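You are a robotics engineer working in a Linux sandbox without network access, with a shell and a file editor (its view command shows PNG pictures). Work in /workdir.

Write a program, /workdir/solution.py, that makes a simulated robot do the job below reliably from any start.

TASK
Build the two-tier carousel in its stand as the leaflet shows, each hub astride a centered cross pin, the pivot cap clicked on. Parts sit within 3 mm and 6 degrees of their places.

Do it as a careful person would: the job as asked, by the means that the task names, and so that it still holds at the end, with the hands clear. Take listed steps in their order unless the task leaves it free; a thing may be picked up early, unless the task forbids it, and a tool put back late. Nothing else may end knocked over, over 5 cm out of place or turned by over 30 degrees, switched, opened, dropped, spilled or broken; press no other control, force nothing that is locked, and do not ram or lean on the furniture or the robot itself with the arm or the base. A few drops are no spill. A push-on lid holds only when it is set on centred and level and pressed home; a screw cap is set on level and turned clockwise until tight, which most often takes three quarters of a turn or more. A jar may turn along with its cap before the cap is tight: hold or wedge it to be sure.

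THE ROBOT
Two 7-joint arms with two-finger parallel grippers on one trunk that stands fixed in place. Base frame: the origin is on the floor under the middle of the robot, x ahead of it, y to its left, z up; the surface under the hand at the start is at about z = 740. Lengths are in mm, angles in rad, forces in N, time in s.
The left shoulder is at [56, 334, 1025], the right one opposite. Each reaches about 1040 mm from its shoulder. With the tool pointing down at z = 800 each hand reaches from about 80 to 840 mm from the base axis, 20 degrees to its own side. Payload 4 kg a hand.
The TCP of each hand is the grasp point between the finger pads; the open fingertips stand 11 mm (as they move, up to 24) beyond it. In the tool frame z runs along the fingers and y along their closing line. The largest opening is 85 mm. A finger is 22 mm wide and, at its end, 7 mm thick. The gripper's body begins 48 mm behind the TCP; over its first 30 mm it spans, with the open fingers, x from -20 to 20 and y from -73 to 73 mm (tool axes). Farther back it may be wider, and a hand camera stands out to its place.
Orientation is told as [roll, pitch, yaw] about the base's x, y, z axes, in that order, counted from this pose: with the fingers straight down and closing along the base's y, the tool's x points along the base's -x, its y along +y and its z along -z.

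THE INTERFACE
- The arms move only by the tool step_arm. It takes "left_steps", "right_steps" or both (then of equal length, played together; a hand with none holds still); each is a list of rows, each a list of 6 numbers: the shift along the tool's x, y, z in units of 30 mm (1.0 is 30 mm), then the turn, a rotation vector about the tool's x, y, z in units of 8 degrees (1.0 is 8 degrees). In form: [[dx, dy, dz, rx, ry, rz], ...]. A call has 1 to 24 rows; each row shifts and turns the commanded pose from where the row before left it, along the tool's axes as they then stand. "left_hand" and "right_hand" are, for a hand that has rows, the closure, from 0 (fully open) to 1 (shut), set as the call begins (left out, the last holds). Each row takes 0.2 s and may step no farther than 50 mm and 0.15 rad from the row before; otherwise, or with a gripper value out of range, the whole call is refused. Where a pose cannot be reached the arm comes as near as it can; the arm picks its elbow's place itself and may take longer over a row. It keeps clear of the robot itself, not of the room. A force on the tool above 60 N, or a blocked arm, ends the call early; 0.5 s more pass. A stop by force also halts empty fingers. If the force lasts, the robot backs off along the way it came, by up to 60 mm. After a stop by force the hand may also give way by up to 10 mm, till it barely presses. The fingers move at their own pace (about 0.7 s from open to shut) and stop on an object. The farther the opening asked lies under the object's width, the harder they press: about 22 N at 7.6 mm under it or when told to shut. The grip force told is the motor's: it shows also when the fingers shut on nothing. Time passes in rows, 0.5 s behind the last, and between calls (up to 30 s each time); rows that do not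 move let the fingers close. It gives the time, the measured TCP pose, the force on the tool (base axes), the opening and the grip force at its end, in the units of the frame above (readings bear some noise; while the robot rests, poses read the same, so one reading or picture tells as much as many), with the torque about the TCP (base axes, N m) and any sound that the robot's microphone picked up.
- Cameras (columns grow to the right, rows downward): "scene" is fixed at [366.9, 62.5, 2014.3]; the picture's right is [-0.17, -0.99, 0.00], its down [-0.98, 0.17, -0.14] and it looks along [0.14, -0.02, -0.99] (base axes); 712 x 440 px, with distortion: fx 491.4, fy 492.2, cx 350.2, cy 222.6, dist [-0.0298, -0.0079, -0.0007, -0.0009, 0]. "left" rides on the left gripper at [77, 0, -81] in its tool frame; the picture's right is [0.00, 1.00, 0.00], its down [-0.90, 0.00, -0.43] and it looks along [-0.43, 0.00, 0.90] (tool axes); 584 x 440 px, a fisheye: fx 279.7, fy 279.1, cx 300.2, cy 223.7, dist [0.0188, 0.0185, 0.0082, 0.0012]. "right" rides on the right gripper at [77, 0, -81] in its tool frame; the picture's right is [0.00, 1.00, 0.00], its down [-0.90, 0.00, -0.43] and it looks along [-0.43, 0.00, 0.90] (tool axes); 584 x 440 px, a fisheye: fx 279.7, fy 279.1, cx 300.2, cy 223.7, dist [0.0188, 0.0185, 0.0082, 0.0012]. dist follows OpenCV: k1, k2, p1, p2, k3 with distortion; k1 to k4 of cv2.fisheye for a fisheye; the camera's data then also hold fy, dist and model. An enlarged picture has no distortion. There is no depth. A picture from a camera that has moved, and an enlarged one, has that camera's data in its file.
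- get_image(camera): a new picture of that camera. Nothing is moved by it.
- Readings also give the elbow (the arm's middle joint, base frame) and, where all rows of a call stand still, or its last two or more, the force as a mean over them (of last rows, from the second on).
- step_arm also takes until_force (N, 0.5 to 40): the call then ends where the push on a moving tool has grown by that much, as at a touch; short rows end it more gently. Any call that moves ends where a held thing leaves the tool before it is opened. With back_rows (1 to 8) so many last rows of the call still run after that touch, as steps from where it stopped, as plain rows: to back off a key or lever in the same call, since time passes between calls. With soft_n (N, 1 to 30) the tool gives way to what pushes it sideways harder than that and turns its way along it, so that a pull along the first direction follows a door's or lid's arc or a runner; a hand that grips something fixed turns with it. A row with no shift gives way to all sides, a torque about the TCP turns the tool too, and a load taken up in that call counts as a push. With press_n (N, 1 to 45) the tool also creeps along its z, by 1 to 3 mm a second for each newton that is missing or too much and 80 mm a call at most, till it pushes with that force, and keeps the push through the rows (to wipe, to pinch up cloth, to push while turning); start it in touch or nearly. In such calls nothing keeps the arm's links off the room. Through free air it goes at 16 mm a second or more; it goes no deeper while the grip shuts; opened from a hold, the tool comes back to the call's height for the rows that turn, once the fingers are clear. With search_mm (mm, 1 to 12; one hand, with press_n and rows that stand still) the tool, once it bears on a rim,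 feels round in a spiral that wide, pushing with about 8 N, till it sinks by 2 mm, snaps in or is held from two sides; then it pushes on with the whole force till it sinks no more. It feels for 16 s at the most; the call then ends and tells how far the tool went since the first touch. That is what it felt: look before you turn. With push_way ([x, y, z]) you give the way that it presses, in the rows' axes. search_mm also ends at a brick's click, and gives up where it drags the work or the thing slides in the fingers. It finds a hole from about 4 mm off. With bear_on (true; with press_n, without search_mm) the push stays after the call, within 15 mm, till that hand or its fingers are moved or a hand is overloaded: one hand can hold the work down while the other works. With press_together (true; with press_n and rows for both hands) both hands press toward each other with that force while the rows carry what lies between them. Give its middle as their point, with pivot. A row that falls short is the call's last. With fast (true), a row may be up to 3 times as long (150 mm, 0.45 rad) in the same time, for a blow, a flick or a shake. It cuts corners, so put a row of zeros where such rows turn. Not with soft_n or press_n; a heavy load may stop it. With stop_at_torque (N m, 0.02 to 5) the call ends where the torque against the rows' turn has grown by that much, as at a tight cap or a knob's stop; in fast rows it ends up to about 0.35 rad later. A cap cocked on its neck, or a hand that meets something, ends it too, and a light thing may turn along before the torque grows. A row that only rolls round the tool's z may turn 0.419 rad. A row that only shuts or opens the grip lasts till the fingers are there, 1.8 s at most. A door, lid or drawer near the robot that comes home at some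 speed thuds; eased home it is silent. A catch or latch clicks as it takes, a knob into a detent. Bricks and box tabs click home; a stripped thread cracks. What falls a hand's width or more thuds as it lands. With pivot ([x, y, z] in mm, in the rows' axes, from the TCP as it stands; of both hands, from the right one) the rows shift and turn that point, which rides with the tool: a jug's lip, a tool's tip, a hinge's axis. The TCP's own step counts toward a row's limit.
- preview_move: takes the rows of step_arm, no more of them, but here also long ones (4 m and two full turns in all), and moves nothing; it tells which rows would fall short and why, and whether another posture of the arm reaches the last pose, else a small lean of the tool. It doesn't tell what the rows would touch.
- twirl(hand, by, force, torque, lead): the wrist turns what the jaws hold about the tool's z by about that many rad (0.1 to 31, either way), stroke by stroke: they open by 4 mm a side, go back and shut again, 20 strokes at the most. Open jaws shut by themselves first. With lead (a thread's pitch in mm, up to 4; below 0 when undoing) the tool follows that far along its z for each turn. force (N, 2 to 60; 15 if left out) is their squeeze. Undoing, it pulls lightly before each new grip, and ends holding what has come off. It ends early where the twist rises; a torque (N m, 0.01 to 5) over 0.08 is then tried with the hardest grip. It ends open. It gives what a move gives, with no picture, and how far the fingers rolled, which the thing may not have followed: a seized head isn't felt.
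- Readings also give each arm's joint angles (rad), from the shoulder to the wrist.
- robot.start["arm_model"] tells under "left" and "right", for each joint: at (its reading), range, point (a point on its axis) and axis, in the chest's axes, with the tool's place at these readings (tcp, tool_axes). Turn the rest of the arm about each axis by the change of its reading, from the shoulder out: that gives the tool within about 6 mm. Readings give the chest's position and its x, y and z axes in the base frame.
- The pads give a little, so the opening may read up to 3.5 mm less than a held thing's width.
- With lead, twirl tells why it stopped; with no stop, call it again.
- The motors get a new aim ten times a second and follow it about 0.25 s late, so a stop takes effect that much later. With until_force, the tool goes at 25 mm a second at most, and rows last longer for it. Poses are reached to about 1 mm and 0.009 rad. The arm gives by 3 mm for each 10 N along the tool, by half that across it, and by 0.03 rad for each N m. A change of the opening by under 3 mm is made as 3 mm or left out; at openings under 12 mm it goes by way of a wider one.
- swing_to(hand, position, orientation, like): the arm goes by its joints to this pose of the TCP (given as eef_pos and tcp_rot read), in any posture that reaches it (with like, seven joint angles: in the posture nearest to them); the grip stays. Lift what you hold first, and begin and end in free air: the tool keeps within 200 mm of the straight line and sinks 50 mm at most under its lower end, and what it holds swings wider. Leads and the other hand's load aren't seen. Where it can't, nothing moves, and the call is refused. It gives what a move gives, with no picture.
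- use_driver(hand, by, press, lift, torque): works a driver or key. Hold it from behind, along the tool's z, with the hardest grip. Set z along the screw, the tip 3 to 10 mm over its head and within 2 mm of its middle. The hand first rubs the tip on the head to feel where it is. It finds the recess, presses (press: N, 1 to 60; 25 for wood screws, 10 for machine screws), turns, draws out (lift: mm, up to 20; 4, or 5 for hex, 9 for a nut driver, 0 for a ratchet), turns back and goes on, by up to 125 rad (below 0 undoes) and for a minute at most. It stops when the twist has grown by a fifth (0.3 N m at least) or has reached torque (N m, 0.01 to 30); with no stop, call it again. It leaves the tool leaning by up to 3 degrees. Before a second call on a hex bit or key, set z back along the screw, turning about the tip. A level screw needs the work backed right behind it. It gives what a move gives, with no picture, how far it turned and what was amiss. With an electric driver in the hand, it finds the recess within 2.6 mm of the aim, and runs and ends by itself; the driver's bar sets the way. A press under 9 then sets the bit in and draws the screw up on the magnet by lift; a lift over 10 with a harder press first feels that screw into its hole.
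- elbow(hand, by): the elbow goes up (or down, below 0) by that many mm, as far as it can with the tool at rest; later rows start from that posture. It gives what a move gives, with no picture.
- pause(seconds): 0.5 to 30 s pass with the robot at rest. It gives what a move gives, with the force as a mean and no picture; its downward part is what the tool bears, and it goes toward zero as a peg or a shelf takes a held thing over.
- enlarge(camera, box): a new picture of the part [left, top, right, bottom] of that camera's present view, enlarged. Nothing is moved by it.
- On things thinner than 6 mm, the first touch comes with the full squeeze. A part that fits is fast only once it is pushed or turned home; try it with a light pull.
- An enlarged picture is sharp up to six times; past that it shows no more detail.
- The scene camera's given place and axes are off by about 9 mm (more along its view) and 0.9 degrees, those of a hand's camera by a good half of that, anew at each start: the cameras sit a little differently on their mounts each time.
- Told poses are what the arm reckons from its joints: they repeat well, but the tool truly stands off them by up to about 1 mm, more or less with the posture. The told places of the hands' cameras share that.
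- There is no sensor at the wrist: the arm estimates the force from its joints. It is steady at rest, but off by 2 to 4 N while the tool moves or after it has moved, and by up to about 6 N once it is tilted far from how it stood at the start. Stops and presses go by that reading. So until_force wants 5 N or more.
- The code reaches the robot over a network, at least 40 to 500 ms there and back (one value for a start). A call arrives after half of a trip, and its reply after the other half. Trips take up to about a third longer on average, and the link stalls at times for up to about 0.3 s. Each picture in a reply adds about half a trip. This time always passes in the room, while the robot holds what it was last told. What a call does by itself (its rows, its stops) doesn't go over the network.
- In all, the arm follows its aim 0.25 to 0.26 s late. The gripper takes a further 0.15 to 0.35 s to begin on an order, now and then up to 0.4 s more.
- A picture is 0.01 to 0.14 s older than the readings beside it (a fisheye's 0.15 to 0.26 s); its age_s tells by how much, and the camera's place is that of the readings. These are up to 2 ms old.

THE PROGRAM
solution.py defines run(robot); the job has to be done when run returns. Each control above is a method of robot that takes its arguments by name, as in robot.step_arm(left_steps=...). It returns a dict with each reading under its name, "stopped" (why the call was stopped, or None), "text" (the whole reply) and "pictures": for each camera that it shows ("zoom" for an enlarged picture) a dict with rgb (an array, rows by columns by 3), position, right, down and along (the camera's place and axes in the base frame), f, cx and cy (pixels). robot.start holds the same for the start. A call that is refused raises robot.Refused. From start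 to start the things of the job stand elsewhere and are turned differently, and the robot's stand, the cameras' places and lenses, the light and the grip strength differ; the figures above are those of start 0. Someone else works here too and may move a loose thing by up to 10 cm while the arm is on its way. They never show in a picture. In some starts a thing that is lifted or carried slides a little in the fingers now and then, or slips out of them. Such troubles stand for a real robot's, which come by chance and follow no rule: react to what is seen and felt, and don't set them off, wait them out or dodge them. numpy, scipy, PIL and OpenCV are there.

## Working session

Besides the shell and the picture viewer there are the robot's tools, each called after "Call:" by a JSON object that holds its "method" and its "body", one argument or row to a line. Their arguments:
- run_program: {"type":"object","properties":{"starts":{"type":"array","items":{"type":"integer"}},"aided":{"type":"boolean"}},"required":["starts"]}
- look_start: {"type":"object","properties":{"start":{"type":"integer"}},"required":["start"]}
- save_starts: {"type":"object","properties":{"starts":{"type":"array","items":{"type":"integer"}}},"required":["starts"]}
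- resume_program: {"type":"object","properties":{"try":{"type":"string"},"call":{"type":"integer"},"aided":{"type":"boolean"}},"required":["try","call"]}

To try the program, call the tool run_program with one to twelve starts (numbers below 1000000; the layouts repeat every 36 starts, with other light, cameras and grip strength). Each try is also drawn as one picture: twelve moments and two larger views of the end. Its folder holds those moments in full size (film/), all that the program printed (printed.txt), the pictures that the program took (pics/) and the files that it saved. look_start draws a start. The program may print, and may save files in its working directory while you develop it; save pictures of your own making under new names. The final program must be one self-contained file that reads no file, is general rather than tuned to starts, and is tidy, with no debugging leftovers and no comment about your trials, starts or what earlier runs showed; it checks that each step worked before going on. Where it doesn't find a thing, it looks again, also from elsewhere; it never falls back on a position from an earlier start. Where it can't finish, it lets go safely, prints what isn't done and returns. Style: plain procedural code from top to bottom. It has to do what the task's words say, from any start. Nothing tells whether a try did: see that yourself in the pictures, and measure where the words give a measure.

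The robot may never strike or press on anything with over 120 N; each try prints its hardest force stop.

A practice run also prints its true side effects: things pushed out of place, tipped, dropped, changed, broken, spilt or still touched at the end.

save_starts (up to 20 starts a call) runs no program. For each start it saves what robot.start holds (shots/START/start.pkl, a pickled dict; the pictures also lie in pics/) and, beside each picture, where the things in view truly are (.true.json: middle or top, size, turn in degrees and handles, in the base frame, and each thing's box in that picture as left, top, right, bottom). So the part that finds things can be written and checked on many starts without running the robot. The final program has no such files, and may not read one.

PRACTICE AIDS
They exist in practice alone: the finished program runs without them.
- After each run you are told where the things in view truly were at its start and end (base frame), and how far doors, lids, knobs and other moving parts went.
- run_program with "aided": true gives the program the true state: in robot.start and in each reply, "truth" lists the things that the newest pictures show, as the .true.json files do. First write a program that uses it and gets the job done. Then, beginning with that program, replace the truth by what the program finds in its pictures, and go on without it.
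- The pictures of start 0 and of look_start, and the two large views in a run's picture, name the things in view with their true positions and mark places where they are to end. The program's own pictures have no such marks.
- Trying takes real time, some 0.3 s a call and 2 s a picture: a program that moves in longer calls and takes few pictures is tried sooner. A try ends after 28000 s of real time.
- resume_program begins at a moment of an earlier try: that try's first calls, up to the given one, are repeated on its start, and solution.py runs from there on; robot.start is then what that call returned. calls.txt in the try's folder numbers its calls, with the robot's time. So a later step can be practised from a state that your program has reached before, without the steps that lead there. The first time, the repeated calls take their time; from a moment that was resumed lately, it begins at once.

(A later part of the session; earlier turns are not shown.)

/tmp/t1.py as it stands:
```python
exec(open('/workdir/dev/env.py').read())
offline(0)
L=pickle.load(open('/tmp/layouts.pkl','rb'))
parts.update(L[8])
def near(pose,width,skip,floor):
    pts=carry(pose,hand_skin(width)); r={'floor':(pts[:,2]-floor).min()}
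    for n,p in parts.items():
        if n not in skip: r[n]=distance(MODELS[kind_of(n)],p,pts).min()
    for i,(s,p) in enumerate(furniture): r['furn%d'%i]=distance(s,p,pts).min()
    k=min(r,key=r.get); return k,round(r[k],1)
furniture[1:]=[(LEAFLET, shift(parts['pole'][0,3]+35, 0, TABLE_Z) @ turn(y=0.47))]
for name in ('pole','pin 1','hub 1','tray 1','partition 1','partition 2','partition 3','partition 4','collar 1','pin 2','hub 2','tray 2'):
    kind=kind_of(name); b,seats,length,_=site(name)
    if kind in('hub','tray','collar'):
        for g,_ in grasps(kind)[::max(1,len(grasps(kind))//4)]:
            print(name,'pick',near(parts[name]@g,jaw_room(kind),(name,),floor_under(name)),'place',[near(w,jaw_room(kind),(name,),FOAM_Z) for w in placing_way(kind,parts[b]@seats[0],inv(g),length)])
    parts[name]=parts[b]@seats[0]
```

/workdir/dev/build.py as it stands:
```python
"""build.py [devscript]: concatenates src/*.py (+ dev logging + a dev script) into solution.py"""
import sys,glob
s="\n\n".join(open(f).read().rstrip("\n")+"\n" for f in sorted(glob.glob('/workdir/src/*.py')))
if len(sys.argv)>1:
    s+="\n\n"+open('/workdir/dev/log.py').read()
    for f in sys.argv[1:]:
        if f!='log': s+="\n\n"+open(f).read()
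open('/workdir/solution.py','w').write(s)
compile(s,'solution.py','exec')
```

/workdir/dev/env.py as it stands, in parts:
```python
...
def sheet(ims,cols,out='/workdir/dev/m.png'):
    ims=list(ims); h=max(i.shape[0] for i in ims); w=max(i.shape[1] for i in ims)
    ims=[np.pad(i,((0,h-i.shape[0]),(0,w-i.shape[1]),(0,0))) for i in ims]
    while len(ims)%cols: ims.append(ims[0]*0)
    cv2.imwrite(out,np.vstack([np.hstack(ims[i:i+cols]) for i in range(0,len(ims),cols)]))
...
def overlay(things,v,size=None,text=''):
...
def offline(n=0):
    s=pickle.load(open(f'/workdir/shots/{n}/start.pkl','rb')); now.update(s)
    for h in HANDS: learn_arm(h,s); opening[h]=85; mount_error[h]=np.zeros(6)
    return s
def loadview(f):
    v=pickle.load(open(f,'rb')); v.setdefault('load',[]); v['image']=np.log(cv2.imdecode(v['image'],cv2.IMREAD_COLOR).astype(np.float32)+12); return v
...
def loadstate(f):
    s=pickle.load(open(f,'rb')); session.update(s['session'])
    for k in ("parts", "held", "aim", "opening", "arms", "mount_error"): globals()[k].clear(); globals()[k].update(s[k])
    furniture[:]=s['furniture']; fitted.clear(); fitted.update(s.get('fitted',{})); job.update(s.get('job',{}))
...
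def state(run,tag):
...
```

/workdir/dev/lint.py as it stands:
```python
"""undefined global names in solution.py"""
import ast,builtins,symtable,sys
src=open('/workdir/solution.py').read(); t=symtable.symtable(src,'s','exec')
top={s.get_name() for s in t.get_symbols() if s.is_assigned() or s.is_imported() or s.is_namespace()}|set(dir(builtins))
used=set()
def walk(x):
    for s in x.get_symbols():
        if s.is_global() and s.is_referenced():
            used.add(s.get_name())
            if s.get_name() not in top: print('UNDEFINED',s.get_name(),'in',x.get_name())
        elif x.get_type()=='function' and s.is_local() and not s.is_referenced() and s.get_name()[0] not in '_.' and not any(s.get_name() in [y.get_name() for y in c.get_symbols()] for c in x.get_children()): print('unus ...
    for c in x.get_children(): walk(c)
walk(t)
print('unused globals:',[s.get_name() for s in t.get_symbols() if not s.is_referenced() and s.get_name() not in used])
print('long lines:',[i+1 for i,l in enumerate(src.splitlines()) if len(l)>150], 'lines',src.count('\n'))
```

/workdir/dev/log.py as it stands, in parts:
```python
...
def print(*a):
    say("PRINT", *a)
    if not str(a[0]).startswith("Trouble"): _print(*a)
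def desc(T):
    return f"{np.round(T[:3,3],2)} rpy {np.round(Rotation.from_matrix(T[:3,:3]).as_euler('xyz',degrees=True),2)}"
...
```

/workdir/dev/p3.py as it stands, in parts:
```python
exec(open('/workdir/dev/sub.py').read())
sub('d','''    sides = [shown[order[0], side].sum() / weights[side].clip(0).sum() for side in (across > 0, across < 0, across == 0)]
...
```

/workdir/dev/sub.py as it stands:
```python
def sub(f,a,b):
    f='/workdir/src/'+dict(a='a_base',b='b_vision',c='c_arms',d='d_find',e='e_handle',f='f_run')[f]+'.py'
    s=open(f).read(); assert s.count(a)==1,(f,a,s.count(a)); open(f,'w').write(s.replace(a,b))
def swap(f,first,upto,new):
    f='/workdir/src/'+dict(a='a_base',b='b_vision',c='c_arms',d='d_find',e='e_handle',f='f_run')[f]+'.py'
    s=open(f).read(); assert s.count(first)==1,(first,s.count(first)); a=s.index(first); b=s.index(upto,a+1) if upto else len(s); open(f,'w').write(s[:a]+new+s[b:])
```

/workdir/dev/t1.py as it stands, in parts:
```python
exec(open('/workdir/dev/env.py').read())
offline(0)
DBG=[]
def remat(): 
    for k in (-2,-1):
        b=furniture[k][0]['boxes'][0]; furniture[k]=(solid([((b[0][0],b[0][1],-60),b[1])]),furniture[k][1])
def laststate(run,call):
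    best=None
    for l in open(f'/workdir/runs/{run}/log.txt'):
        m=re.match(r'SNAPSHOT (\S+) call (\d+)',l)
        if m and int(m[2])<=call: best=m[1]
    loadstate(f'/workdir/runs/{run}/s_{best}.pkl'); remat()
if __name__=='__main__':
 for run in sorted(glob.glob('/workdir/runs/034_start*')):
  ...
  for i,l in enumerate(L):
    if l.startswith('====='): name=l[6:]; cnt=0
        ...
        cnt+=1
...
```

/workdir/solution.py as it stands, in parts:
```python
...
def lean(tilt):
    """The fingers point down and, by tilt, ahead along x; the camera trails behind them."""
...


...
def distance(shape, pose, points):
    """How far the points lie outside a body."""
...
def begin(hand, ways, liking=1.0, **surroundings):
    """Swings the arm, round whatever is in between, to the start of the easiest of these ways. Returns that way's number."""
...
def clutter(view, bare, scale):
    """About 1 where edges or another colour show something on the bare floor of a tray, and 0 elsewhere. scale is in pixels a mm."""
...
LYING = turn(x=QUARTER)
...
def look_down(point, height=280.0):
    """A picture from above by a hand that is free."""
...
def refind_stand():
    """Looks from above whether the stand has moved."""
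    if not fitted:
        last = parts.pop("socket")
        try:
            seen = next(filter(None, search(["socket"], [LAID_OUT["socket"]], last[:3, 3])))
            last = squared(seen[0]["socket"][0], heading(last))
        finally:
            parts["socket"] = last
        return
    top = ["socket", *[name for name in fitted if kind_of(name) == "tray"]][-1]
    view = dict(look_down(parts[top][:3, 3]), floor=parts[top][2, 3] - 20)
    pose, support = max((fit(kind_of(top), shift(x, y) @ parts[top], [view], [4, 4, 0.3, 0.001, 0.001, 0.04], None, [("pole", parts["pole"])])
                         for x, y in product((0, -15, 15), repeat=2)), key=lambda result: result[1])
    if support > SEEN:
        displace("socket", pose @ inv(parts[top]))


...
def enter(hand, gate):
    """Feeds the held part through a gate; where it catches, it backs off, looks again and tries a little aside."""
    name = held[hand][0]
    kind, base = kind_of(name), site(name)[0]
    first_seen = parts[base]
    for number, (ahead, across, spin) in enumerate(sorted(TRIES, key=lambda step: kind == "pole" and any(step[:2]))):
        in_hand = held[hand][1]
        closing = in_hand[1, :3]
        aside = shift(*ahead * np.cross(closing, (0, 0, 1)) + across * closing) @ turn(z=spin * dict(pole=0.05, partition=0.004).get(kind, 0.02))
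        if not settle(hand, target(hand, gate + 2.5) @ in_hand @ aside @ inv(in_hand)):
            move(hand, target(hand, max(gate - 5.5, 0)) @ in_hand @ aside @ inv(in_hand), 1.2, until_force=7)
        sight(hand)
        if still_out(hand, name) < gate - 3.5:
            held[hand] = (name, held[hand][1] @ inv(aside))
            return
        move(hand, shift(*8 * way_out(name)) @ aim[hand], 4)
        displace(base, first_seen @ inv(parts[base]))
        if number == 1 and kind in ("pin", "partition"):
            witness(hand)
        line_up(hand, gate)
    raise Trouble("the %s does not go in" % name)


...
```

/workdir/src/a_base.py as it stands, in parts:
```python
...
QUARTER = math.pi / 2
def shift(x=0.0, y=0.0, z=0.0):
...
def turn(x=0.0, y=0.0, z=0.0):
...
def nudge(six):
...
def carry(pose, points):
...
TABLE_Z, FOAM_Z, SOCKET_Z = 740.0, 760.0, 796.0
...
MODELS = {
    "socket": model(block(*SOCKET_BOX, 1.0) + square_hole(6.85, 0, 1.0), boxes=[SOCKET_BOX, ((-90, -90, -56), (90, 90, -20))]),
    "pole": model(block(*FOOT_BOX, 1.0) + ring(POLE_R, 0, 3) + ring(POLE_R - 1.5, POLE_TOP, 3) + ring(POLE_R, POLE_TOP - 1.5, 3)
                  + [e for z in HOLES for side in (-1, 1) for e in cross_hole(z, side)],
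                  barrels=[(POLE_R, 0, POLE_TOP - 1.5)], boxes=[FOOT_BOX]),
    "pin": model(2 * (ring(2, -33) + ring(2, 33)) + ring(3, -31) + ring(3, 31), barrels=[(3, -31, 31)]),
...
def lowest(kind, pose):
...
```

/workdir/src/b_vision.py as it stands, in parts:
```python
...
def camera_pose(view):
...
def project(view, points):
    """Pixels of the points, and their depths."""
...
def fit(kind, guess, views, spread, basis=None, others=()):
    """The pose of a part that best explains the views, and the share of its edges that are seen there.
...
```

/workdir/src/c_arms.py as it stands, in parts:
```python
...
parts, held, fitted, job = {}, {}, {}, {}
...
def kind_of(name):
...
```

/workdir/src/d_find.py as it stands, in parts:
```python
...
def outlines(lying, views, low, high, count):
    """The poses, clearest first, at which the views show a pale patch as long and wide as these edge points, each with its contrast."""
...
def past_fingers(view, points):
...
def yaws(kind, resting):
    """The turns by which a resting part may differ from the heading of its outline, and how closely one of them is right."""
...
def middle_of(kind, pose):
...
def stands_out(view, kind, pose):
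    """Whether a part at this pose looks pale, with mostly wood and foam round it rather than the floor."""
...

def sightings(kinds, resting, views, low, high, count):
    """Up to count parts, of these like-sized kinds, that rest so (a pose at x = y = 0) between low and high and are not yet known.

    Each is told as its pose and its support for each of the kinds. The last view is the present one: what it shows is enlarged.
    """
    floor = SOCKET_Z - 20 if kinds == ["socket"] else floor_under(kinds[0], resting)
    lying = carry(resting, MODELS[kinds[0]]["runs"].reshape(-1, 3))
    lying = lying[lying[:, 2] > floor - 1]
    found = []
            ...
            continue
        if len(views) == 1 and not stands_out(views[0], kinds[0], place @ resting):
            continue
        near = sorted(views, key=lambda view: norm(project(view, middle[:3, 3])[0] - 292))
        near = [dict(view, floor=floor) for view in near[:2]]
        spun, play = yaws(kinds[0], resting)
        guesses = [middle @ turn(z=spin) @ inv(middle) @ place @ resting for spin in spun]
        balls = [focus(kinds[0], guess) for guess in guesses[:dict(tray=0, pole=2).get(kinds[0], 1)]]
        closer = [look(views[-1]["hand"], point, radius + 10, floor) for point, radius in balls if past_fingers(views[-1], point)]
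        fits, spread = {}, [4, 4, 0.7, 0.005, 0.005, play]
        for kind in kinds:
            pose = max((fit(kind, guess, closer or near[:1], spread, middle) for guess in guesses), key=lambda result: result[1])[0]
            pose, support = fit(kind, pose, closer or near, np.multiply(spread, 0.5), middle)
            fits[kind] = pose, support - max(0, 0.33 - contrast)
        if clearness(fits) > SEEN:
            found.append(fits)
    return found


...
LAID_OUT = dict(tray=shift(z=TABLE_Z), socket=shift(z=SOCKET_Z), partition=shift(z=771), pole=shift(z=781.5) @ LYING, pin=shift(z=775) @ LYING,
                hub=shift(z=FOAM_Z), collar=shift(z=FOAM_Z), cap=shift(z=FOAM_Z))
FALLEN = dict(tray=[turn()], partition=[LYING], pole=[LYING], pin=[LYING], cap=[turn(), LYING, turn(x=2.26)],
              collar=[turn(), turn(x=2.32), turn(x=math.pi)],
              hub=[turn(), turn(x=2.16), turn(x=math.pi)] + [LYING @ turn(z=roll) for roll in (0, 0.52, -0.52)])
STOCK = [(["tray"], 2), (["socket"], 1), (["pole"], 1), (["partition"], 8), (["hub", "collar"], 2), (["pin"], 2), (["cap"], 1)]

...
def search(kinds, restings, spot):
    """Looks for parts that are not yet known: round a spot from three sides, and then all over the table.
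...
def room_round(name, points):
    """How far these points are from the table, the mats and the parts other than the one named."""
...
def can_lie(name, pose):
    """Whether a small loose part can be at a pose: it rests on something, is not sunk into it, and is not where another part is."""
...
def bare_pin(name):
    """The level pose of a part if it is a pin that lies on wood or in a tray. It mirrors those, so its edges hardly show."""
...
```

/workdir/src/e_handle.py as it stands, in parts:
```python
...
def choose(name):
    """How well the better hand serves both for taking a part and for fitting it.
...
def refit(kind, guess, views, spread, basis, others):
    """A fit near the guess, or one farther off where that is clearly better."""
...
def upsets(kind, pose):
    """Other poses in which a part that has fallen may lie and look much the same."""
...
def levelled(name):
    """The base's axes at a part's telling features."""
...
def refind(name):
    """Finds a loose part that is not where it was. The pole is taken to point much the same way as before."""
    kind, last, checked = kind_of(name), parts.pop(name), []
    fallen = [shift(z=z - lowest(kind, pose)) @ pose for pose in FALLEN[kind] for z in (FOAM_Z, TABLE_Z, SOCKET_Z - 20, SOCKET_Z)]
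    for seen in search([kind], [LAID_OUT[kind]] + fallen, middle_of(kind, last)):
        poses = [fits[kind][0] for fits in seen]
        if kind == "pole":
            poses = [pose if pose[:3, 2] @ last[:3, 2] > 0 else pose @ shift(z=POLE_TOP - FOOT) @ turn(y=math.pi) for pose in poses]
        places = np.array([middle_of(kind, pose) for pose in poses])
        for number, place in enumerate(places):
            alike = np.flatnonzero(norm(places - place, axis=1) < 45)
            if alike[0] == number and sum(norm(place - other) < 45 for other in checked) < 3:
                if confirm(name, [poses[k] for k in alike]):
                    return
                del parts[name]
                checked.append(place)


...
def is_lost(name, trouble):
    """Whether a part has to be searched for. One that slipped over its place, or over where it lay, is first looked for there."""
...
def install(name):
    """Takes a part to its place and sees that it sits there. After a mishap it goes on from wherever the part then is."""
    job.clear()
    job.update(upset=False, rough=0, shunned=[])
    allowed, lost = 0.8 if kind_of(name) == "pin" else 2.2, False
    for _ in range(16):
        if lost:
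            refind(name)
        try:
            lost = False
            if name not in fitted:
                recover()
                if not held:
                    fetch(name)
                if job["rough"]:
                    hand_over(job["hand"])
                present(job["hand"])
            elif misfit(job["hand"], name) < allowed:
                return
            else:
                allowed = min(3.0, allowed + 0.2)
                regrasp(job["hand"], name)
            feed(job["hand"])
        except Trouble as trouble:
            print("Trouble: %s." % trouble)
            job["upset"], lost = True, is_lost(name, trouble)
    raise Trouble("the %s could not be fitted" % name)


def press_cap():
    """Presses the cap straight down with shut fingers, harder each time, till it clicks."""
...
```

View /workdir/dev/m.png

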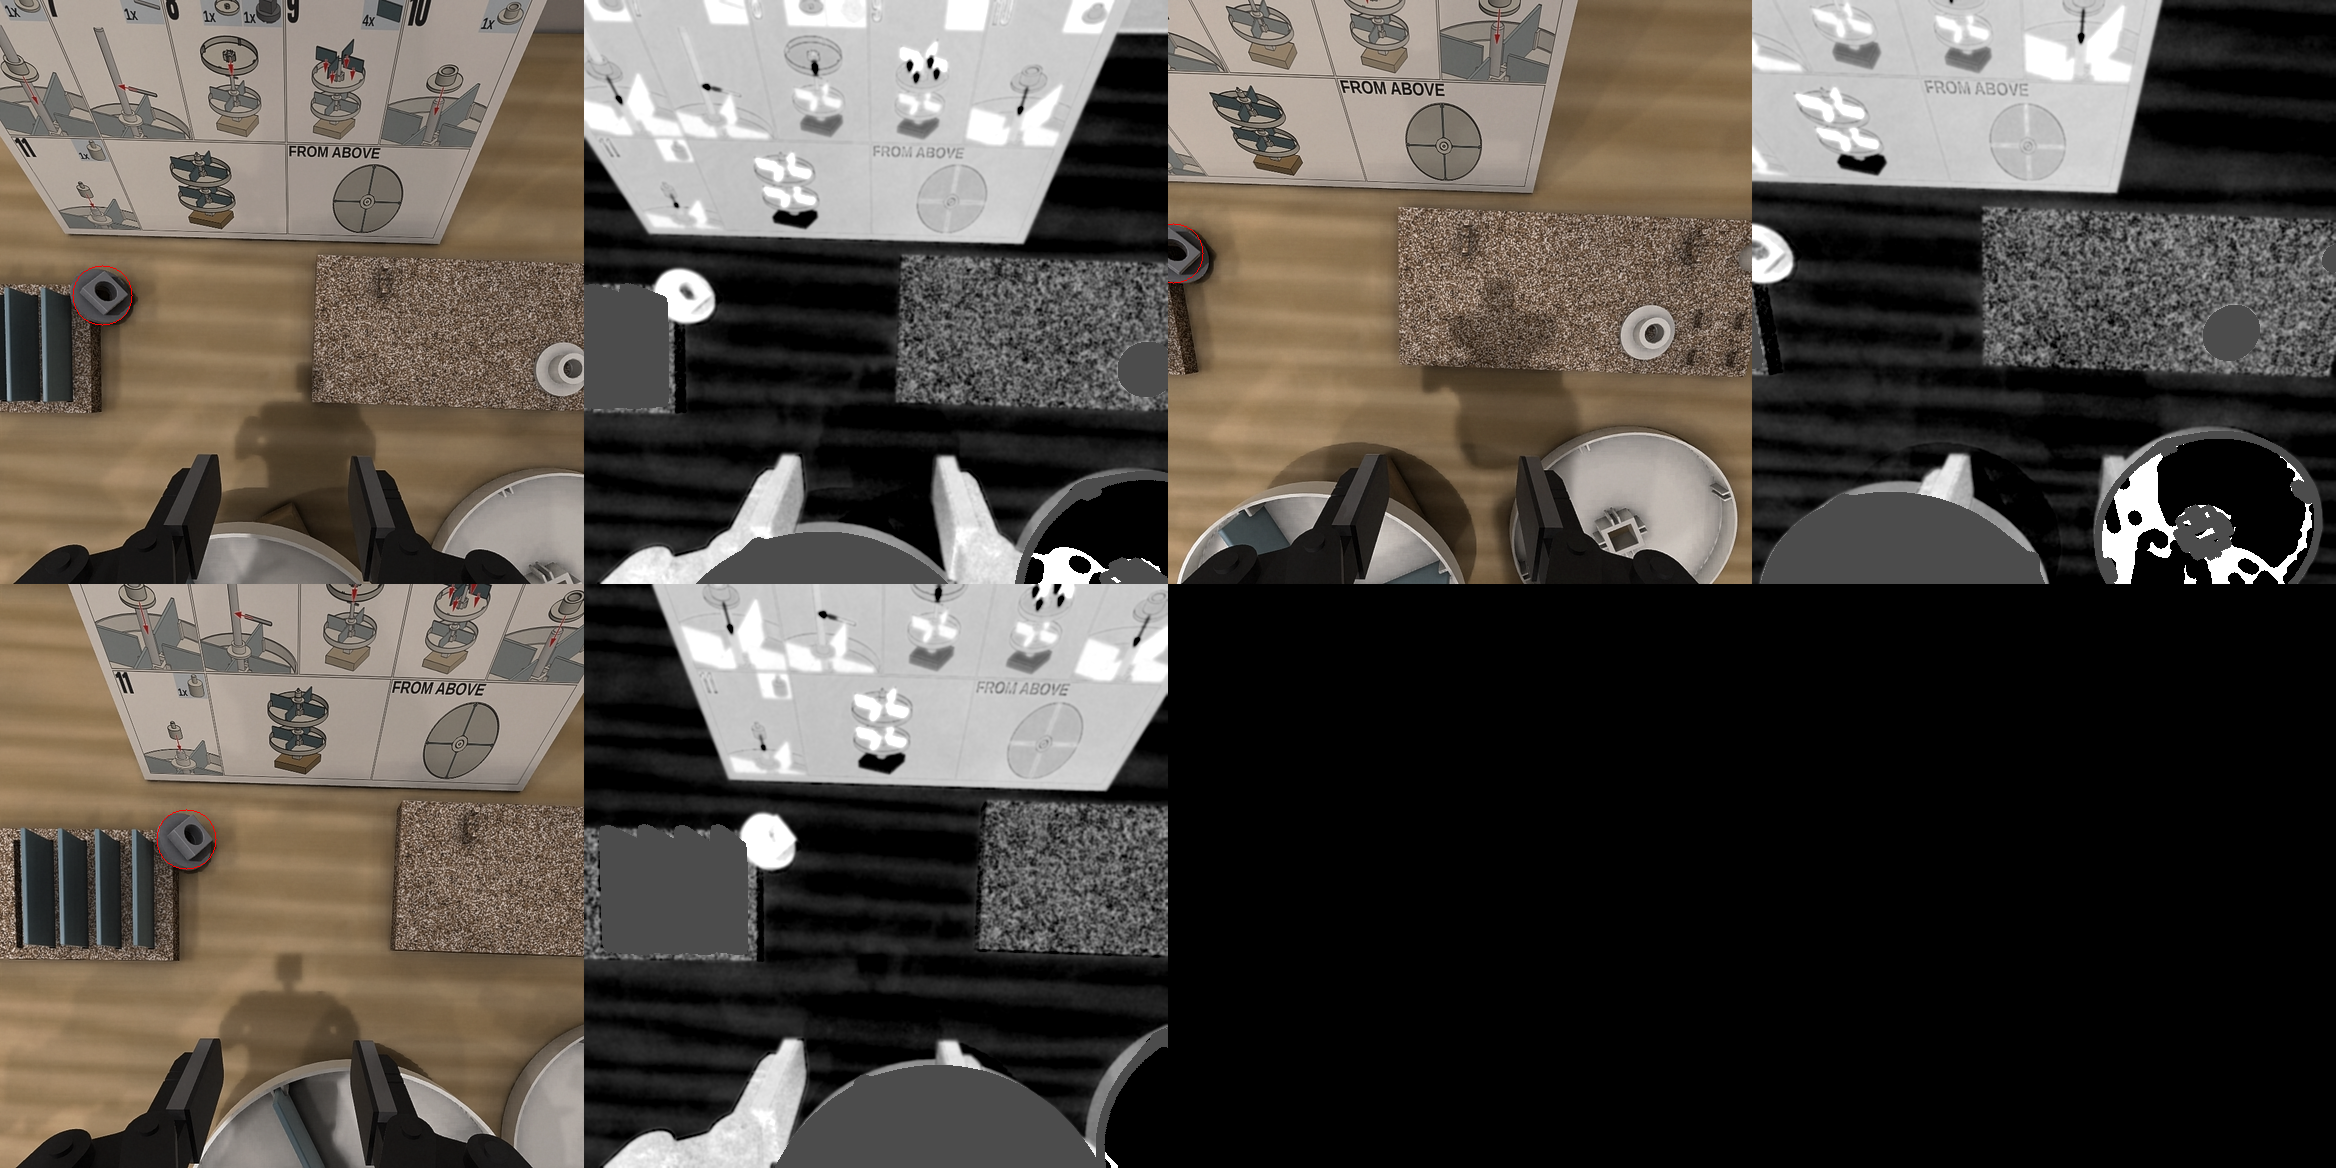

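```bash
cd /workdir; cat > dev/t2.py <<'E'
exec(open('/workdir/dev/t1.py').read().split("if __name__")[0])
run='034_start111'; laststate(run,1000); held.clear(); parts.pop('hub 2',None); job['upset']=True
P=np.array([822,92,767.])
def getv(n):
    try: return loadview(f'/workdir/runs/{run}/v{n:04d}.pkl')
    except FileNotFoundError: return None
ims=[]
for n0,n1 in ((996,1064),(1115,1172),(1175,1230)):
    wide=getv(n0); near=[v for v in map(getv,range(n0+1,n1)) if v]
    v=min(near,key=lambda v:norm(project(v,P)[0]-292)); print(n0,len(near),project(v,P)[0],v['f'])
    for z in (760,740):
        resting=shift(z=z); lying=carry(resting,MODELS['hub']['runs'].reshape(-1,3))
        for place,c in outlines(lying,[wide],P-260,P+260,14):
            if norm(place[:2,3]-P[:2])<40:
                middle=shift(*carry(place,(lying.min(0)+lying.max(0))/2)); spun,play=yaws('hub',resting); V=[dict(v,floor=z)]
                t=time.time()
                pose,s=max((fit('hub',middle@turn(z=a)@inv(middle)@place@resting,V,[4,4,0.7,0.005,0.005,play],middle) for a in spun),key=lambda r:r[1])
                V=[dict(v,floor=740)]
                res=[refit('hub',g,V,[2,2,1.5,0.03,0.03,0.025],middle,()) for g in upsets('hub',pose)]
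                p2,s2=max(res,key=lambda r:r[1])
                print(z,round(c,2),stands_out(wide,'hub',place@resting),round(s,2),np.round([r[1] for r in res],2),desc(p2),round(time.time()-t,1)); ims.append(overlay([('hub',p2,[])],V[0],330,f'{s2:.2f}'))
sheet(ims,6)
E
python3 dev/t2.py
```

```text
996 67 [322.42 318.33] 1151.7
760 0.68 True 0.2 [0.24 0.2  0.16 0.16 0.16 0.22] [817.09  88.81 767.63] rpy [  9.75 -16.82  64.26] 0.9
740 0.72 True 0.21 [0.37 0.18 0.15 0.18 0.18 0.4 ] [825.5  100.52 751.  ] rpy [  -6.82   25.96 -141.7 ] 0.9
1115 56 [322.07 321.07] 1279.0
760 0.71 True 0.21 [0.22 0.19 0.15 0.15 0.17 0.22] [817.02  95.37 767.4 ] rpy [-21.15   6.97 145.76] 0.7
740 0.78 True 0.21 [0.33 0.19 0.19 0.16 0.21 0.33] [825.2  102.29 747.23] rpy [-26.19 -10.78 135.28] 0.8
1175 54 [324.4  316.02] 1327.1
760 0.71 True 0.2 [0.19 0.25 0.13 0.15 0.22 0.22] [809.77  96.28 771.75] rpy [  0.5  -24.87 143.75] 0.9
740 0.81 True 0.21 [0.19 0.18 0.15 0.18 0.19 0.22] [825.36  99.1  749.14] rpy [-19.62   0.74 121.84] 0.8
```

View /workdir/dev/m.png

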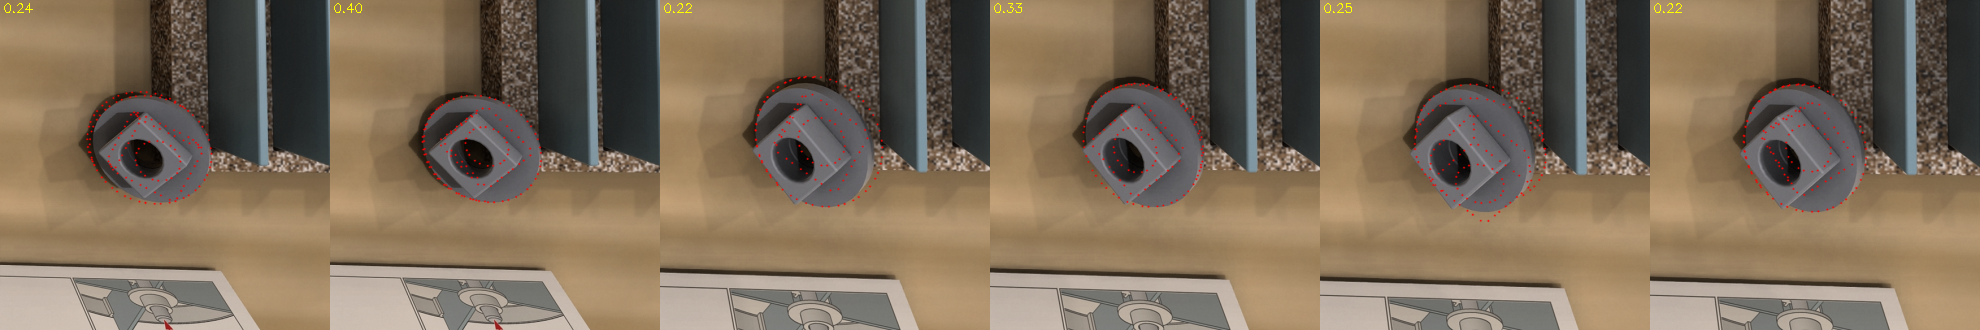

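```bash
cd /workdir; cat > dev/p4.py <<'E'
exec(open('/workdir/dev/sub.py').read())
sub('d','''def sightings(kinds, resting, views, low, high, count):''','''def enlarged(view, point, radius):
    """An enlarged picture of a ball that the present view shows. One that was taken before is used again."""
    taken = view.setdefault(("enlarged", radius), [])
    for closer in taken:
        if norm(project(closer, point)[0] - closer["image"].shape[1] / 2) < 70:
            return closer
    taken.append(look(view["hand"], point, radius))
    return taken[-1]


def sightings(kinds, resting, views, low, high, count):''')
sub('d','''        closer = [look(views[-1]["hand"], point, radius + 10, floor) for point, radius in balls if past_fingers(views[-1], point)]
        fits, spread = {}, [4, 4, 0.7, 0.005, 0.005, play]
''','''        closer = [dict(enlarged(views[-1], point, radius + 10), floor=floor) for point, radius in balls if past_fingers(views[-1], point)]
        fits, spread = {}, [4, 4, 2, 0.06, 0.06, play] if 0.2 < abs(math.asin(resting[2, 2])) % QUARTER < 1.37 else [4, 4, 0.7, 0.005, 0.005, play]
''')
sub('d','''STOCK = [''','''PROPPED = dict(partition=[turn(x=1.15), turn(x=2.0)], collar=[turn(x=0.42), turn(x=2.72)],
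               hub=[turn(x=0.45) @ turn(z=roll) for roll in (0, 0.52, -0.52)])
STOCK = [''')
sub('e','''    for seen in search([kind], [LAID_OUT[kind]] + fallen, middle_of(kind, last)):''','''    fallen += [shift(z=TABLE_Z - lowest(kind, pose)) @ pose for pose in PROPPED.get(kind, [])]
    for seen in search([kind], [LAID_OUT[kind]] + fallen, middle_of(kind, last)):''')
E
python3 dev/p4.py; cat > dev/t2.py <<'E'
exec(open('/workdir/dev/t1.py').read().split("if __name__")[0])
def getv(n):
    try: return loadview(f'/workdir/runs/{run}/v{n:04d}.pkl')
    except FileNotFoundError: return None
ims=[]
for run,name,n0,n1 in (('034_start111','hub 2',996,1064),('034_start111','hub 2',1115,1172),('034_start111','hub 2',1175,1230)):
    laststate(run,n0); held.clear(); parts.pop(name,None); job['upset']=True; kind=kind_of(name)
    wide=getv(n0); near=[v for v in map(getv,range(n0+1,n1)) if v]; L=[]
    def look(hand,point,radius): L.append(1); return min(near,key=lambda v:norm(project(v,point)[0]-292))
    P=carry(camera_pose(wide),(0,0,350)); t=time.time()
    fallen = [shift(z=z - lowest(kind, pose)) @ pose for pose in FALLEN[kind] for z in (FOAM_Z, TABLE_Z, SOCKET_Z - 20, SOCKET_Z)]
    fallen += [shift(z=TABLE_Z - lowest(kind, pose)) @ pose for pose in PROPPED.get(kind, [])]
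    seen=sorted([f for r in fallen for f in sightings([kind],r,[wide],P-260,P+260,2)],key=clearness,reverse=True)
    print(n0,len(L),round(time.time()-t),[(desc(f[kind][0]),round(f[kind][1],2)) for f in seen])
    for f in seen[:2]: ims.append(overlay([(kind,f[kind][0],[])],look(0,f[kind][0][:3,3],0),330,f'{f[kind][1]:.2f}')); print(can_lie(name,f[kind][0]))
sheet(ims,6)
E
python3 dev/t2.py
```

```text
996 6 60 [('[823.98 102.39 750.66] rpy [ 26.44  13.8  -43.74]', 0.41), ('[816.32  97.95 749.56] rpy [ 28.   -13.6   43.57]', 0.32), ('[813.44  72.77 828.78] rpy [121.72   0.1  -52.69]', 0.31), ('[811.81  93.67 748.95] rpy [28.   -2.62 45.43]', 0.31)]
True
True
1115 4 61 [('[818.51 100.38 748.72] rpy [ 29.09 -16.83  40.48]', 0.36), ('[813.07  95.76 748.42] rpy [29.18 -0.41 40.78]', 0.3)]
True
True
1175 4 67 [('[825.46 100.52 750.61] rpy [ 27.2   15.12 -41.89]', 0.39), ('[819.19 100.04 749.  ] rpy [ 27.83 -14.21  38.26]', 0.31), ('[827.55  99.49 749.57] rpy [ 27.71   3.03 -46.99]', 0.3)]
True
True
```

View /workdir/dev/m.png

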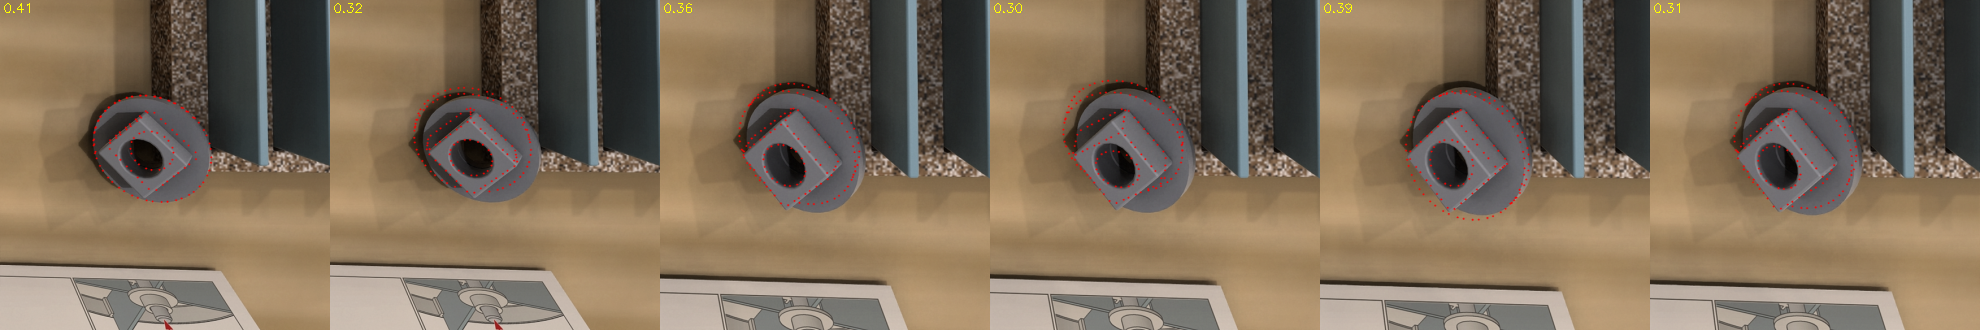

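```bash
cd /workdir; cat > dev/t3.py <<'E'
exec(open('/workdir/dev/t1.py').read().split("if __name__")[0])
def getv(n):
    try: return loadview(f'/workdir/runs/{run}/v{n:04d}.pkl')
    except FileNotFoundError: return None
run,name='034_start111','hub 2'; kind='hub'
laststate(run,996); held.clear(); parts.pop(name,None); job['upset']=True; P=np.array([822,92,767.])
V=[dict(min([v for v in map(getv,range(a+1,b)) if v],key=lambda v:norm(project(v,P)[0]-292)),floor=740) for a,b in ((996,1064),(1175,1230))]
def P6(p,r):
    T=shift(*p); T[:3,:3]=Rotation.from_euler('xyz',r,degrees=True).as_matrix(); return T
ims=[]; R=np.random.default_rng(1)
for g in (P6([823.98,102.39,750.66],[26.44,13.8,-43.74]),P6([818.51,100.38,748.72],[29.09,-16.83,40.48]),P6([813.07,95.76,748.42],[29.18,-0.41,40.78]),P6([820,92,740],[0,0,10])):
    parts[name]=g; t=time.time(); sp=[2,2,1.5,0.03,0.03,0.025]
    res=[refit(kind,x,V,sp,levelled(name),()) for x in [g]+upsets(kind,g)]; best=max(res,key=lambda r:r[1]); print('examine',round(best[1],2),desc(best[0]),round(time.time()-t,1))
    for scale in np.geomspace(1,0.4,30):
        m=shift(*middle_of(kind,best[0]))
        r=refit(kind,m@nudge(scale*R.normal(0,[3,3,3,0.15,0.15,0.2]))@inv(m)@best[0],V,sp,m,())
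        best=max(best,r,key=lambda r:r[1])
    print('   climb',round(best[1],2),desc(best[0]),round(math.degrees(math.acos(best[0][2,2]))),round(time.time()-t,1),can_lie(name,best[0])); ims.append(overlay([(kind,best[0],[])],V[0],400,f'{best[1]:.2f}'))
sheet(ims,4)
E
python3 dev/t3.py
```

```text
examine 0.58 [822.23 104.19 751.96] rpy [ 31.16  26.35 -35.  ] 1.6
   climb 0.59 [822.24 104.19 751.98] rpy [ 31.15  26.36 -35.02] 40 8.2 True
examine 0.57 [822.16 104.17 751.92] rpy [ 30.08 -27.32  40.13] 1.4
   climb 0.57 [822.04 104.17 751.53] rpy [ 30.07 -26.4   40.42] 39 7.8 True
examine 0.57 [822.07 104.2  751.5 ] rpy [ 30.1  -26.35  40.35] 1.4
   climb 0.57 [822.29 104.29 751.73] rpy [ 30.2  -27.42  39.79] 40 7.8 True
examine 0.24 [826.94  95.24 751.78] rpy [-10.49 -24.45  12.67] 1.2
   climb 0.24 [826.94  95.24 751.78] rpy [-10.49 -24.45  12.67] 26 6.1 True
```

View /workdir/dev/m.png

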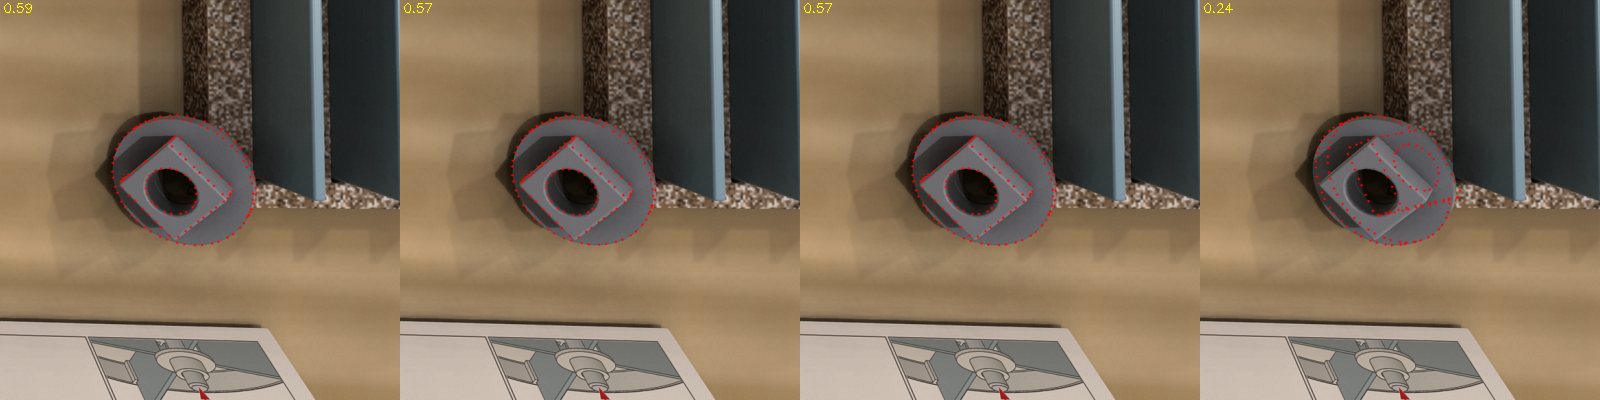

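```bash
cd /workdir; cat > dev/p5.py <<'E'
exec(open('/workdir/dev/sub.py').read())
sub('d','hub=[turn(x=0.45) @ turn(z=roll) for roll in (0, 0.52, -0.52)])','hub=[turn(x=0.55) @ turn(z=roll) for roll in (0, 0.52, -0.52)])')
sub('d','''        fits, spread = {}, [4, 4, 2, 0.06, 0.06, play] if 0.2 < abs(math.asin(resting[2, 2])) % QUARTER < 1.37 else [4, 4, 0.7, 0.005, 0.005, play]
''','''        fits, spread = {}, [4, 4, 2, 0.06, 0.06, play] if 0.2 < abs(resting[2, 2]) < 0.98 else [4, 4, 0.7, 0.005, 0.005, play]
''')
sub('e','''    allowed, lost = 0.8 if kind_of(name) == "pin" else 2.2, False
    for _ in range(16):
''','''    allowed, lost, troubles = 0.8 if kind_of(name) == "pin" else 2.2, False, []
    for _ in range(16):
''')
sub('e','''            job["upset"], lost = True, is_lost(name, trouble)
''','''            job["upset"], lost = True, is_lost(name, trouble)
            troubles.append(str(trouble))
            if troubles.count(troubles[-1]) > 5:
                break
''')
E
python3 dev/p5.py; cat > dev/t3.py <<'E'
exec(open('/workdir/dev/t1.py').read().split("if __name__")[0])
offline(3); state('034_start111','hub2_held'); remat(); held.clear(); job.update(upset=True,shunned=[],rough=0)
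T=shift(822.2,104.2,751.9); T[:3,:3]=Rotation.from_euler('xyz',[31.15,26.36,-35.02],degrees=True).as_matrix(); parts['hub 2']=T
b=choose('hub 2'); print(b[0],b[1],b[4])
E
python3 dev/t3.py; head -5 runs/033_start84/calls.txt | cut -c1-400; ls runs/033_start84 | grep -v pkl; ls runs/033_start84/pics | head -5; python3 dev/build.py; python3 dev/lint.py; awk 'length>140{print FILENAME":"FNR": "length}' src/*.py
```

```text
0 None 0
1 3.8 s swing_to
2 8.6 s swing_to
3 13.2 s swing_to
4 14.4 s pause
5 14.5 s enlarge
calls.txt
film
film.png
log.txt
pics
printed.txt
solution.py
000_left.json
000_left.png
000_right.json
000_right.png
000_scene.json
unused edges in fourfold
unused z in distance
unused radius in distance
unused bottom in skin
unused top in skin
unused middle in edge_candidates
unused kind in fit
unused others in fit
unused width in postures
unused skip in postures
unused floor in postures
unused height in overlook
unused tilts in overlook
unused covers in overlook
unused strips in outlines
unused inner in outlines
unused outer in outlines
unused radius in stands_out
unused stops in calibrate
unused outward in calibrate
unused z in mismatch
unused kinds in mat_under
unused views in search
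unused name in room_round
unused name in riders
unused deepest in grasps
unused down in grasps
unused depth in grasps
unused x in grasps
unused levels in rough_grasps
unused rolls in site
unused slot in site
unused seat in placing_way
unused in_hand in placing_way
unused base in placing_ease
unused seats in placing_ease
unused gates in placing_ease
unused failed in choose
unused middle in upsets
unused name in neighbours
unused point in neighbours
unused spread in measure
unused basis in measure
unused fallen in measure
unused others in measure
unused bearing in witness
unused aside in stereo
unused side in stereo
unused first in meetings
unused second in meetings
unused random in meetings
unused fingers in hand_over
unused first in hand_over
unused in_hand in present
unused kind in present
unused base in present
unused gates in present
unused lying in open_places
unused place in put_back
unused top in press_cap
unused globals: ['cross_hole', 'LUG', 'run']
long lines: [] lines 1796
src/d_find.py:9: 148
src/d_find.py:37: 144
src/d_find.py:224: 143
src/e_handle.py:40: 147
src/e_handle.py:191: 142
src/e_handle.py:205: 141
src/e_handle.py:247: 141
src/e_handle.py:341: 142
src/e_handle.py:349: 149
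src/e_handle.py:523: 145
```

```bash
cd /workdir; awk 'length>140{print FILENAME":"FNR": "$0}' src/*.py
```

```text
src/d_find.py:9:     poses = [shift(*point) @ spin @ way @ lean(0) @ shift(z=-height) for spin in spins(2) for tilt in tilts for way in (turn(y=tilt), turn(x=tilt))]
src/d_find.py:37:     """The paleness of a picture, with the known parts blotted out, except for the one named. After a mishap, loose trays show their clutter."""
src/d_find.py:224: LAID_OUT = dict(tray=shift(z=TABLE_Z), socket=shift(z=SOCKET_Z), partition=shift(z=771), pole=shift(z=781.5) @ LYING, pin=shift(z=775) @ LYING,
src/e_handle.py:40:                 for end in (np.eye(4), turn(y=math.pi)) for roll in (0, 0.2, -0.2, 0.35, -0.35) for x in (-2, -7, -13, -19) for share in (1, 0.65)]
src/e_handle.py:191:         return [pose @ shift(-5 * end, 0, 7 * abs(end)) @ turn(y=0.125 * end) @ turn(x=side) for end in (0, 1, -1) for side in (0, 0.1, -0.1)]
src/e_handle.py:205:     return [(kind_of(other), pose) for other, pose in parts.items() if other != name and distance(MODELS[kind_of(other)], pose, point) < 150]
src/e_handle.py:247:         begin(other, [[shift(*point) @ turn(z=bearing + side + aslant) @ lean(tilt) @ shift(z=-far)] for side, aslant, tilt, far in choices],
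src/e_handle.py:341:     pose, support = max((fit(kind_of(top), shift(x, y) @ parts[top], [view], [4, 4, 0.3, 0.001, 0.001, 0.04], None, [("pole", parts["pole"])])
src/e_handle.py:349: TRIES = [(0, 0, 0), (0, 0, 0), (1, 0, 0), (-1, 0, 0), (0, 0, 1), (0, 0, -1), (0, 0.8, 0), (0, -0.8, 0), (2, 0, 0), (-2, 0, 0), (0, 0, 2), (0, 0, -2)]
src/e_handle.py:523:         aside = shift(*ahead * np.cross(closing, (0, 0, 1)) + across * closing) @ turn(z=spin * dict(pole=0.05, partition=0.004).get(kind, 0.02))
```

```bash
cd /workdir; cat > dev/p6.py <<'E'
exec(open('/workdir/dev/sub.py').read())
sub('d','''    poses = [shift(*point) @ spin @ way @ lean(0) @ shift(z=-height) for spin in spins(2) for tilt in tilts for way in (turn(y=tilt), turn(x=tilt))]
''','''    poses = [shift(*point) @ spin @ way @ lean(0) @ shift(z=-height)
             for spin in spins(2) for tilt in tilts for way in (turn(y=tilt), turn(x=tilt))]
''')
sub('d','''    """The paleness of a picture, with the known parts blotted out, except for the one named. After a mishap, loose trays show their clutter."""
''','''    """The paleness of a picture, with the known parts blotted out, except for the one named.

    After a mishap the partitions, which may have been nudged, are blotted more widely, and loose trays show their clutter.
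    """
''')
sub('d','''pole=shift(z=781.5) @ LYING, pin=shift(z=775) @ LYING,
                hub=''','''pole=shift(z=781.5) @ LYING,
                pin=shift(z=775) @ LYING, hub=''')
sub('e','''for roll in (0, 0.2, -0.2, 0.35, -0.35) for x in (-2, -7, -13, -19) for share in (1, 0.65)]''','''for roll in (0, 0.2, -0.2, 0.35, -0.35)
                for x in (-2, -7, -13, -19) for share in (1, 0.65)]''')
sub('e','''@ turn(x=side) for end in (0, 1, -1) for side in (0, 0.1, -0.1)]''','''@ turn(x=side)
                for end in (0, 1, -1) for side in (0, 0.1, -0.1)]''')
sub('e','''in parts.items() if other != name and distance(MODELS[kind_of(other)], pose, point) < 150]''','''in parts.items()
            if other != name and distance(MODELS[kind_of(other)], pose, point) < 150]''')
sub('e','''    try:
        begin(other, [[shift(*point) @ turn(z=bearing + side + aslant) @ lean(tilt) @ shift(z=-far)] for side, aslant, tilt, far in choices],
              np.array([math.exp(-abs(aslant) - far / 500) for _, aslant, _, far in choices]))
''','''    ways = [[shift(*point) @ turn(z=bearing + side + aslant) @ lean(tilt) @ shift(z=-far)] for side, aslant, tilt, far in choices]
    try:
        begin(other, ways, np.array([math.exp(-abs(aslant) - far / 500) for _, aslant, _, far in choices]))
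''')
sub('e','''    view = dict(look_down(parts[top][:3, 3]), floor=parts[top][2, 3] - 20)
    pose, support = max((fit(kind_of(top), shift(x, y) @ parts[top], [view], [4, 4, 0.3, 0.001, 0.001, 0.04], None, [("pole", parts["pole"])])
''','''    view, spread = dict(look_down(parts[top][:3, 3]), floor=parts[top][2, 3] - 20), [4, 4, 0.3, 0.001, 0.001, 0.04]
    pose, support = max((fit(kind_of(top), shift(x, y) @ parts[top], [view], spread, None, [("pole", parts["pole"])])
''')
sub('e','''(0, 0.8, 0), (0, -0.8, 0), (2, 0, 0),''','''(0, 0.8, 0), (0, -0.8, 0),
         (2, 0, 0),''')
sub('e','''    first_seen = parts[base]
''','''    first_seen, twist = parts[base], dict(pole=0.05, partition=0.004).get(kind, 0.02)
''')
sub('e','''turn(z=spin * dict(pole=0.05, partition=0.004).get(kind, 0.02))''','''turn(z=spin * twist)''')
E
python3 dev/p6.py; python3 dev/build.py; python3 dev/lint.py | grep -v "^unused [a-z_]* in"; awk 'length>140{print FILENAME":"FNR": "length}' src/*.py; grep -n "open(\|pickle\|DBG\|_DEV" solution.py
cat > dev/t4.py <<'E'
exec(open('/workdir/dev/t1.py').read().split("if __name__")[0])
# plausibility of all accepted refinds in run 034, and the normal path's use of bare_pin
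for run in sorted(glob.glob('/workdir/runs/034_start*')):
    run=run.split('/')[-1]; call_n=0; seen=set()
    for l in open(f'/workdir/runs/{run}/log.txt'):
        m=re.match(r'\s+#(\d+) ',l)
        if m: call_n=int(m[1])
        m=re.match(r'REFOUND (.*?) \[(.*?)\] rpy \[(.*?)\]',l)
        if m:
            T=shift(*map(float,m[2].split())); T[:3,:3]=Rotation.from_euler('xyz',list(map(float,m[3].split())),degrees=True).as_matrix()
            key=(m[1],*np.round(T[:3,3]/12))
            if key in seen: continue
            seen.add(key); laststate(run,call_n); kind=kind_of(m[1])
            ok=can_lie(m[1],T)
            if not (kind=='pin' and not ok): print(run[-3:],m[1],np.round(T[:3,3]),round(math.degrees(math.acos(T[2,2]))),ok,round(room_round(m[1],carry(T,MODELS[kind]['runs'])).min(),1))
loadstate('/workdir/runs/034_start121/s_survey.pkl'); remat(); print([bare_pin(n) for n in parts], [can_lie(n,p) for n,p in parts.items() if n!='socket'])
E
python3 dev/t4.py
```

```text
unused globals: ['cross_hole', 'LUG', 'run']
long lines: [] lines 1804
108 pin 1 [ 511. -102.  743.] 91 True -0.3
108 hub 1 [603.  13. 776.] 0 True 0.4
108 partition 1 [589. 330. 741.] 91 True -2.8
108 partition 1 [766. 228. 771.] 0 False -14.1
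108 partition 3 [590. 329. 743.] 90 True -0.9
108 pin 2 [789. 260. 779.] 89 True 3.3
108 cap [727. 275. 821.] 105 False 7.5
108 cap [811. 295. 801.] 77 True 2.9
111 partition 1 [723.  47. 741.] 89 True -2.0
111 collar 1 [ 643. -106.  744.] 180 False -13.8
111 pin 2 [ 622. -171.  738.] 82 True -9.0
111 cap [ 777. -292.  760.] 0 True 0.1
111 cap [ 525. -167.  761.] 129 True -0.4
111 cap [ 525. -167.  762.] 129 True 0.2
113 hub 1 [668. 123. 739.] 0 True -0.7
113 partition 1 [715. 324. 771.] 0 False -13.8
113 partition 4 [730. 215. 776.] 12 False -14.5
113 cap [ 764. -215.  781.] 129 True -0.5
113 cap [360. 356. 753.] 90 True -0.4
116 hub 1 [ 343. -334.  743.] 0 True 0.5
116 partition 3 [614.  73. 771.] 0 False -14.0
116 collar 1 [ 505. -509.  756.] 155 True -7.3
116 collar 1 [ 370. -711.  744.] 179 False -14.4
116 pin 2 [ 626. -454.  762.] 93 True -2.9
116 hub 2 [ 455. -440.  743.] 0 True 0.4
116 tray 2 [ 510. -554.  769.] 12 True 9.3
116 partition 6 [522. -11. 742.] 90 True -1.1
116 partition 7 [613.  33. 771.] 5 False -14.2
116 partition 7 [590.  34. 775.] 6 False -10.5
116 partition 7 [614.  30. 772.] 0 False -13.0
116 partition 8 [567.  50. 763.] 90 True -0.0
116 collar 2 [ 549. -422.  765.] 179 False -12.7
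116 cap [ 612. -330.  774.] 90 True 0.0
118 hub 1 [ 769. -191.  759.] 0 True -1.0
118 partition 3 [618. 106. 741.] 90 True -2.1
118 pin 2 [731.  28. 744.] 90 True 1.4
118 pin 2 [785. 138. 777.] 89 True 4.3
118 pin 2 [728. 142. 768.] 90 True 3.9
118 cap [ 779. -563.  755.] 78 True 1.4
118 cap [747. 236. 793.] 72 True 0.1
118 cap [764. 216. 759.] 74 False -14.1
118 cap [758. 215. 786.] 95 False 1.8
118 cap [736. 230. 822.] 103 False 9.2
118 cap [766. 214. 786.] 95 False 2.0
118 cap [748. 163. 762.] 102 False -14.9
118 cap [770. 234. 756.] 71 False -16.9
118 cap [721. 189. 811.] 102 True -0.7
118 cap [748. 218. 817.] 104 True 3.3
118 cap [780. 191. 755.] 94 False -19.7
118 cap [767. 219. 813.] 99 True 1.1
121 hub 1 [662. -47. 777.] 180 True 0.9
121 tray 1 [469. 181. 740.] 1 True 2.5
121 cap [ 927. -326.  754.] 90 True 0.3
[None, None, None, None, None, None, None, None, None, None, None, None, None, None, None, None, None, None, None] [True, True, True, True, True, True, True, True, True, True, True, True, True, True, True, True, True, True]
```

```bash
cd /workdir; cp -r src src_run035; python3 -c "import solution"
```

```text
(no output)
```

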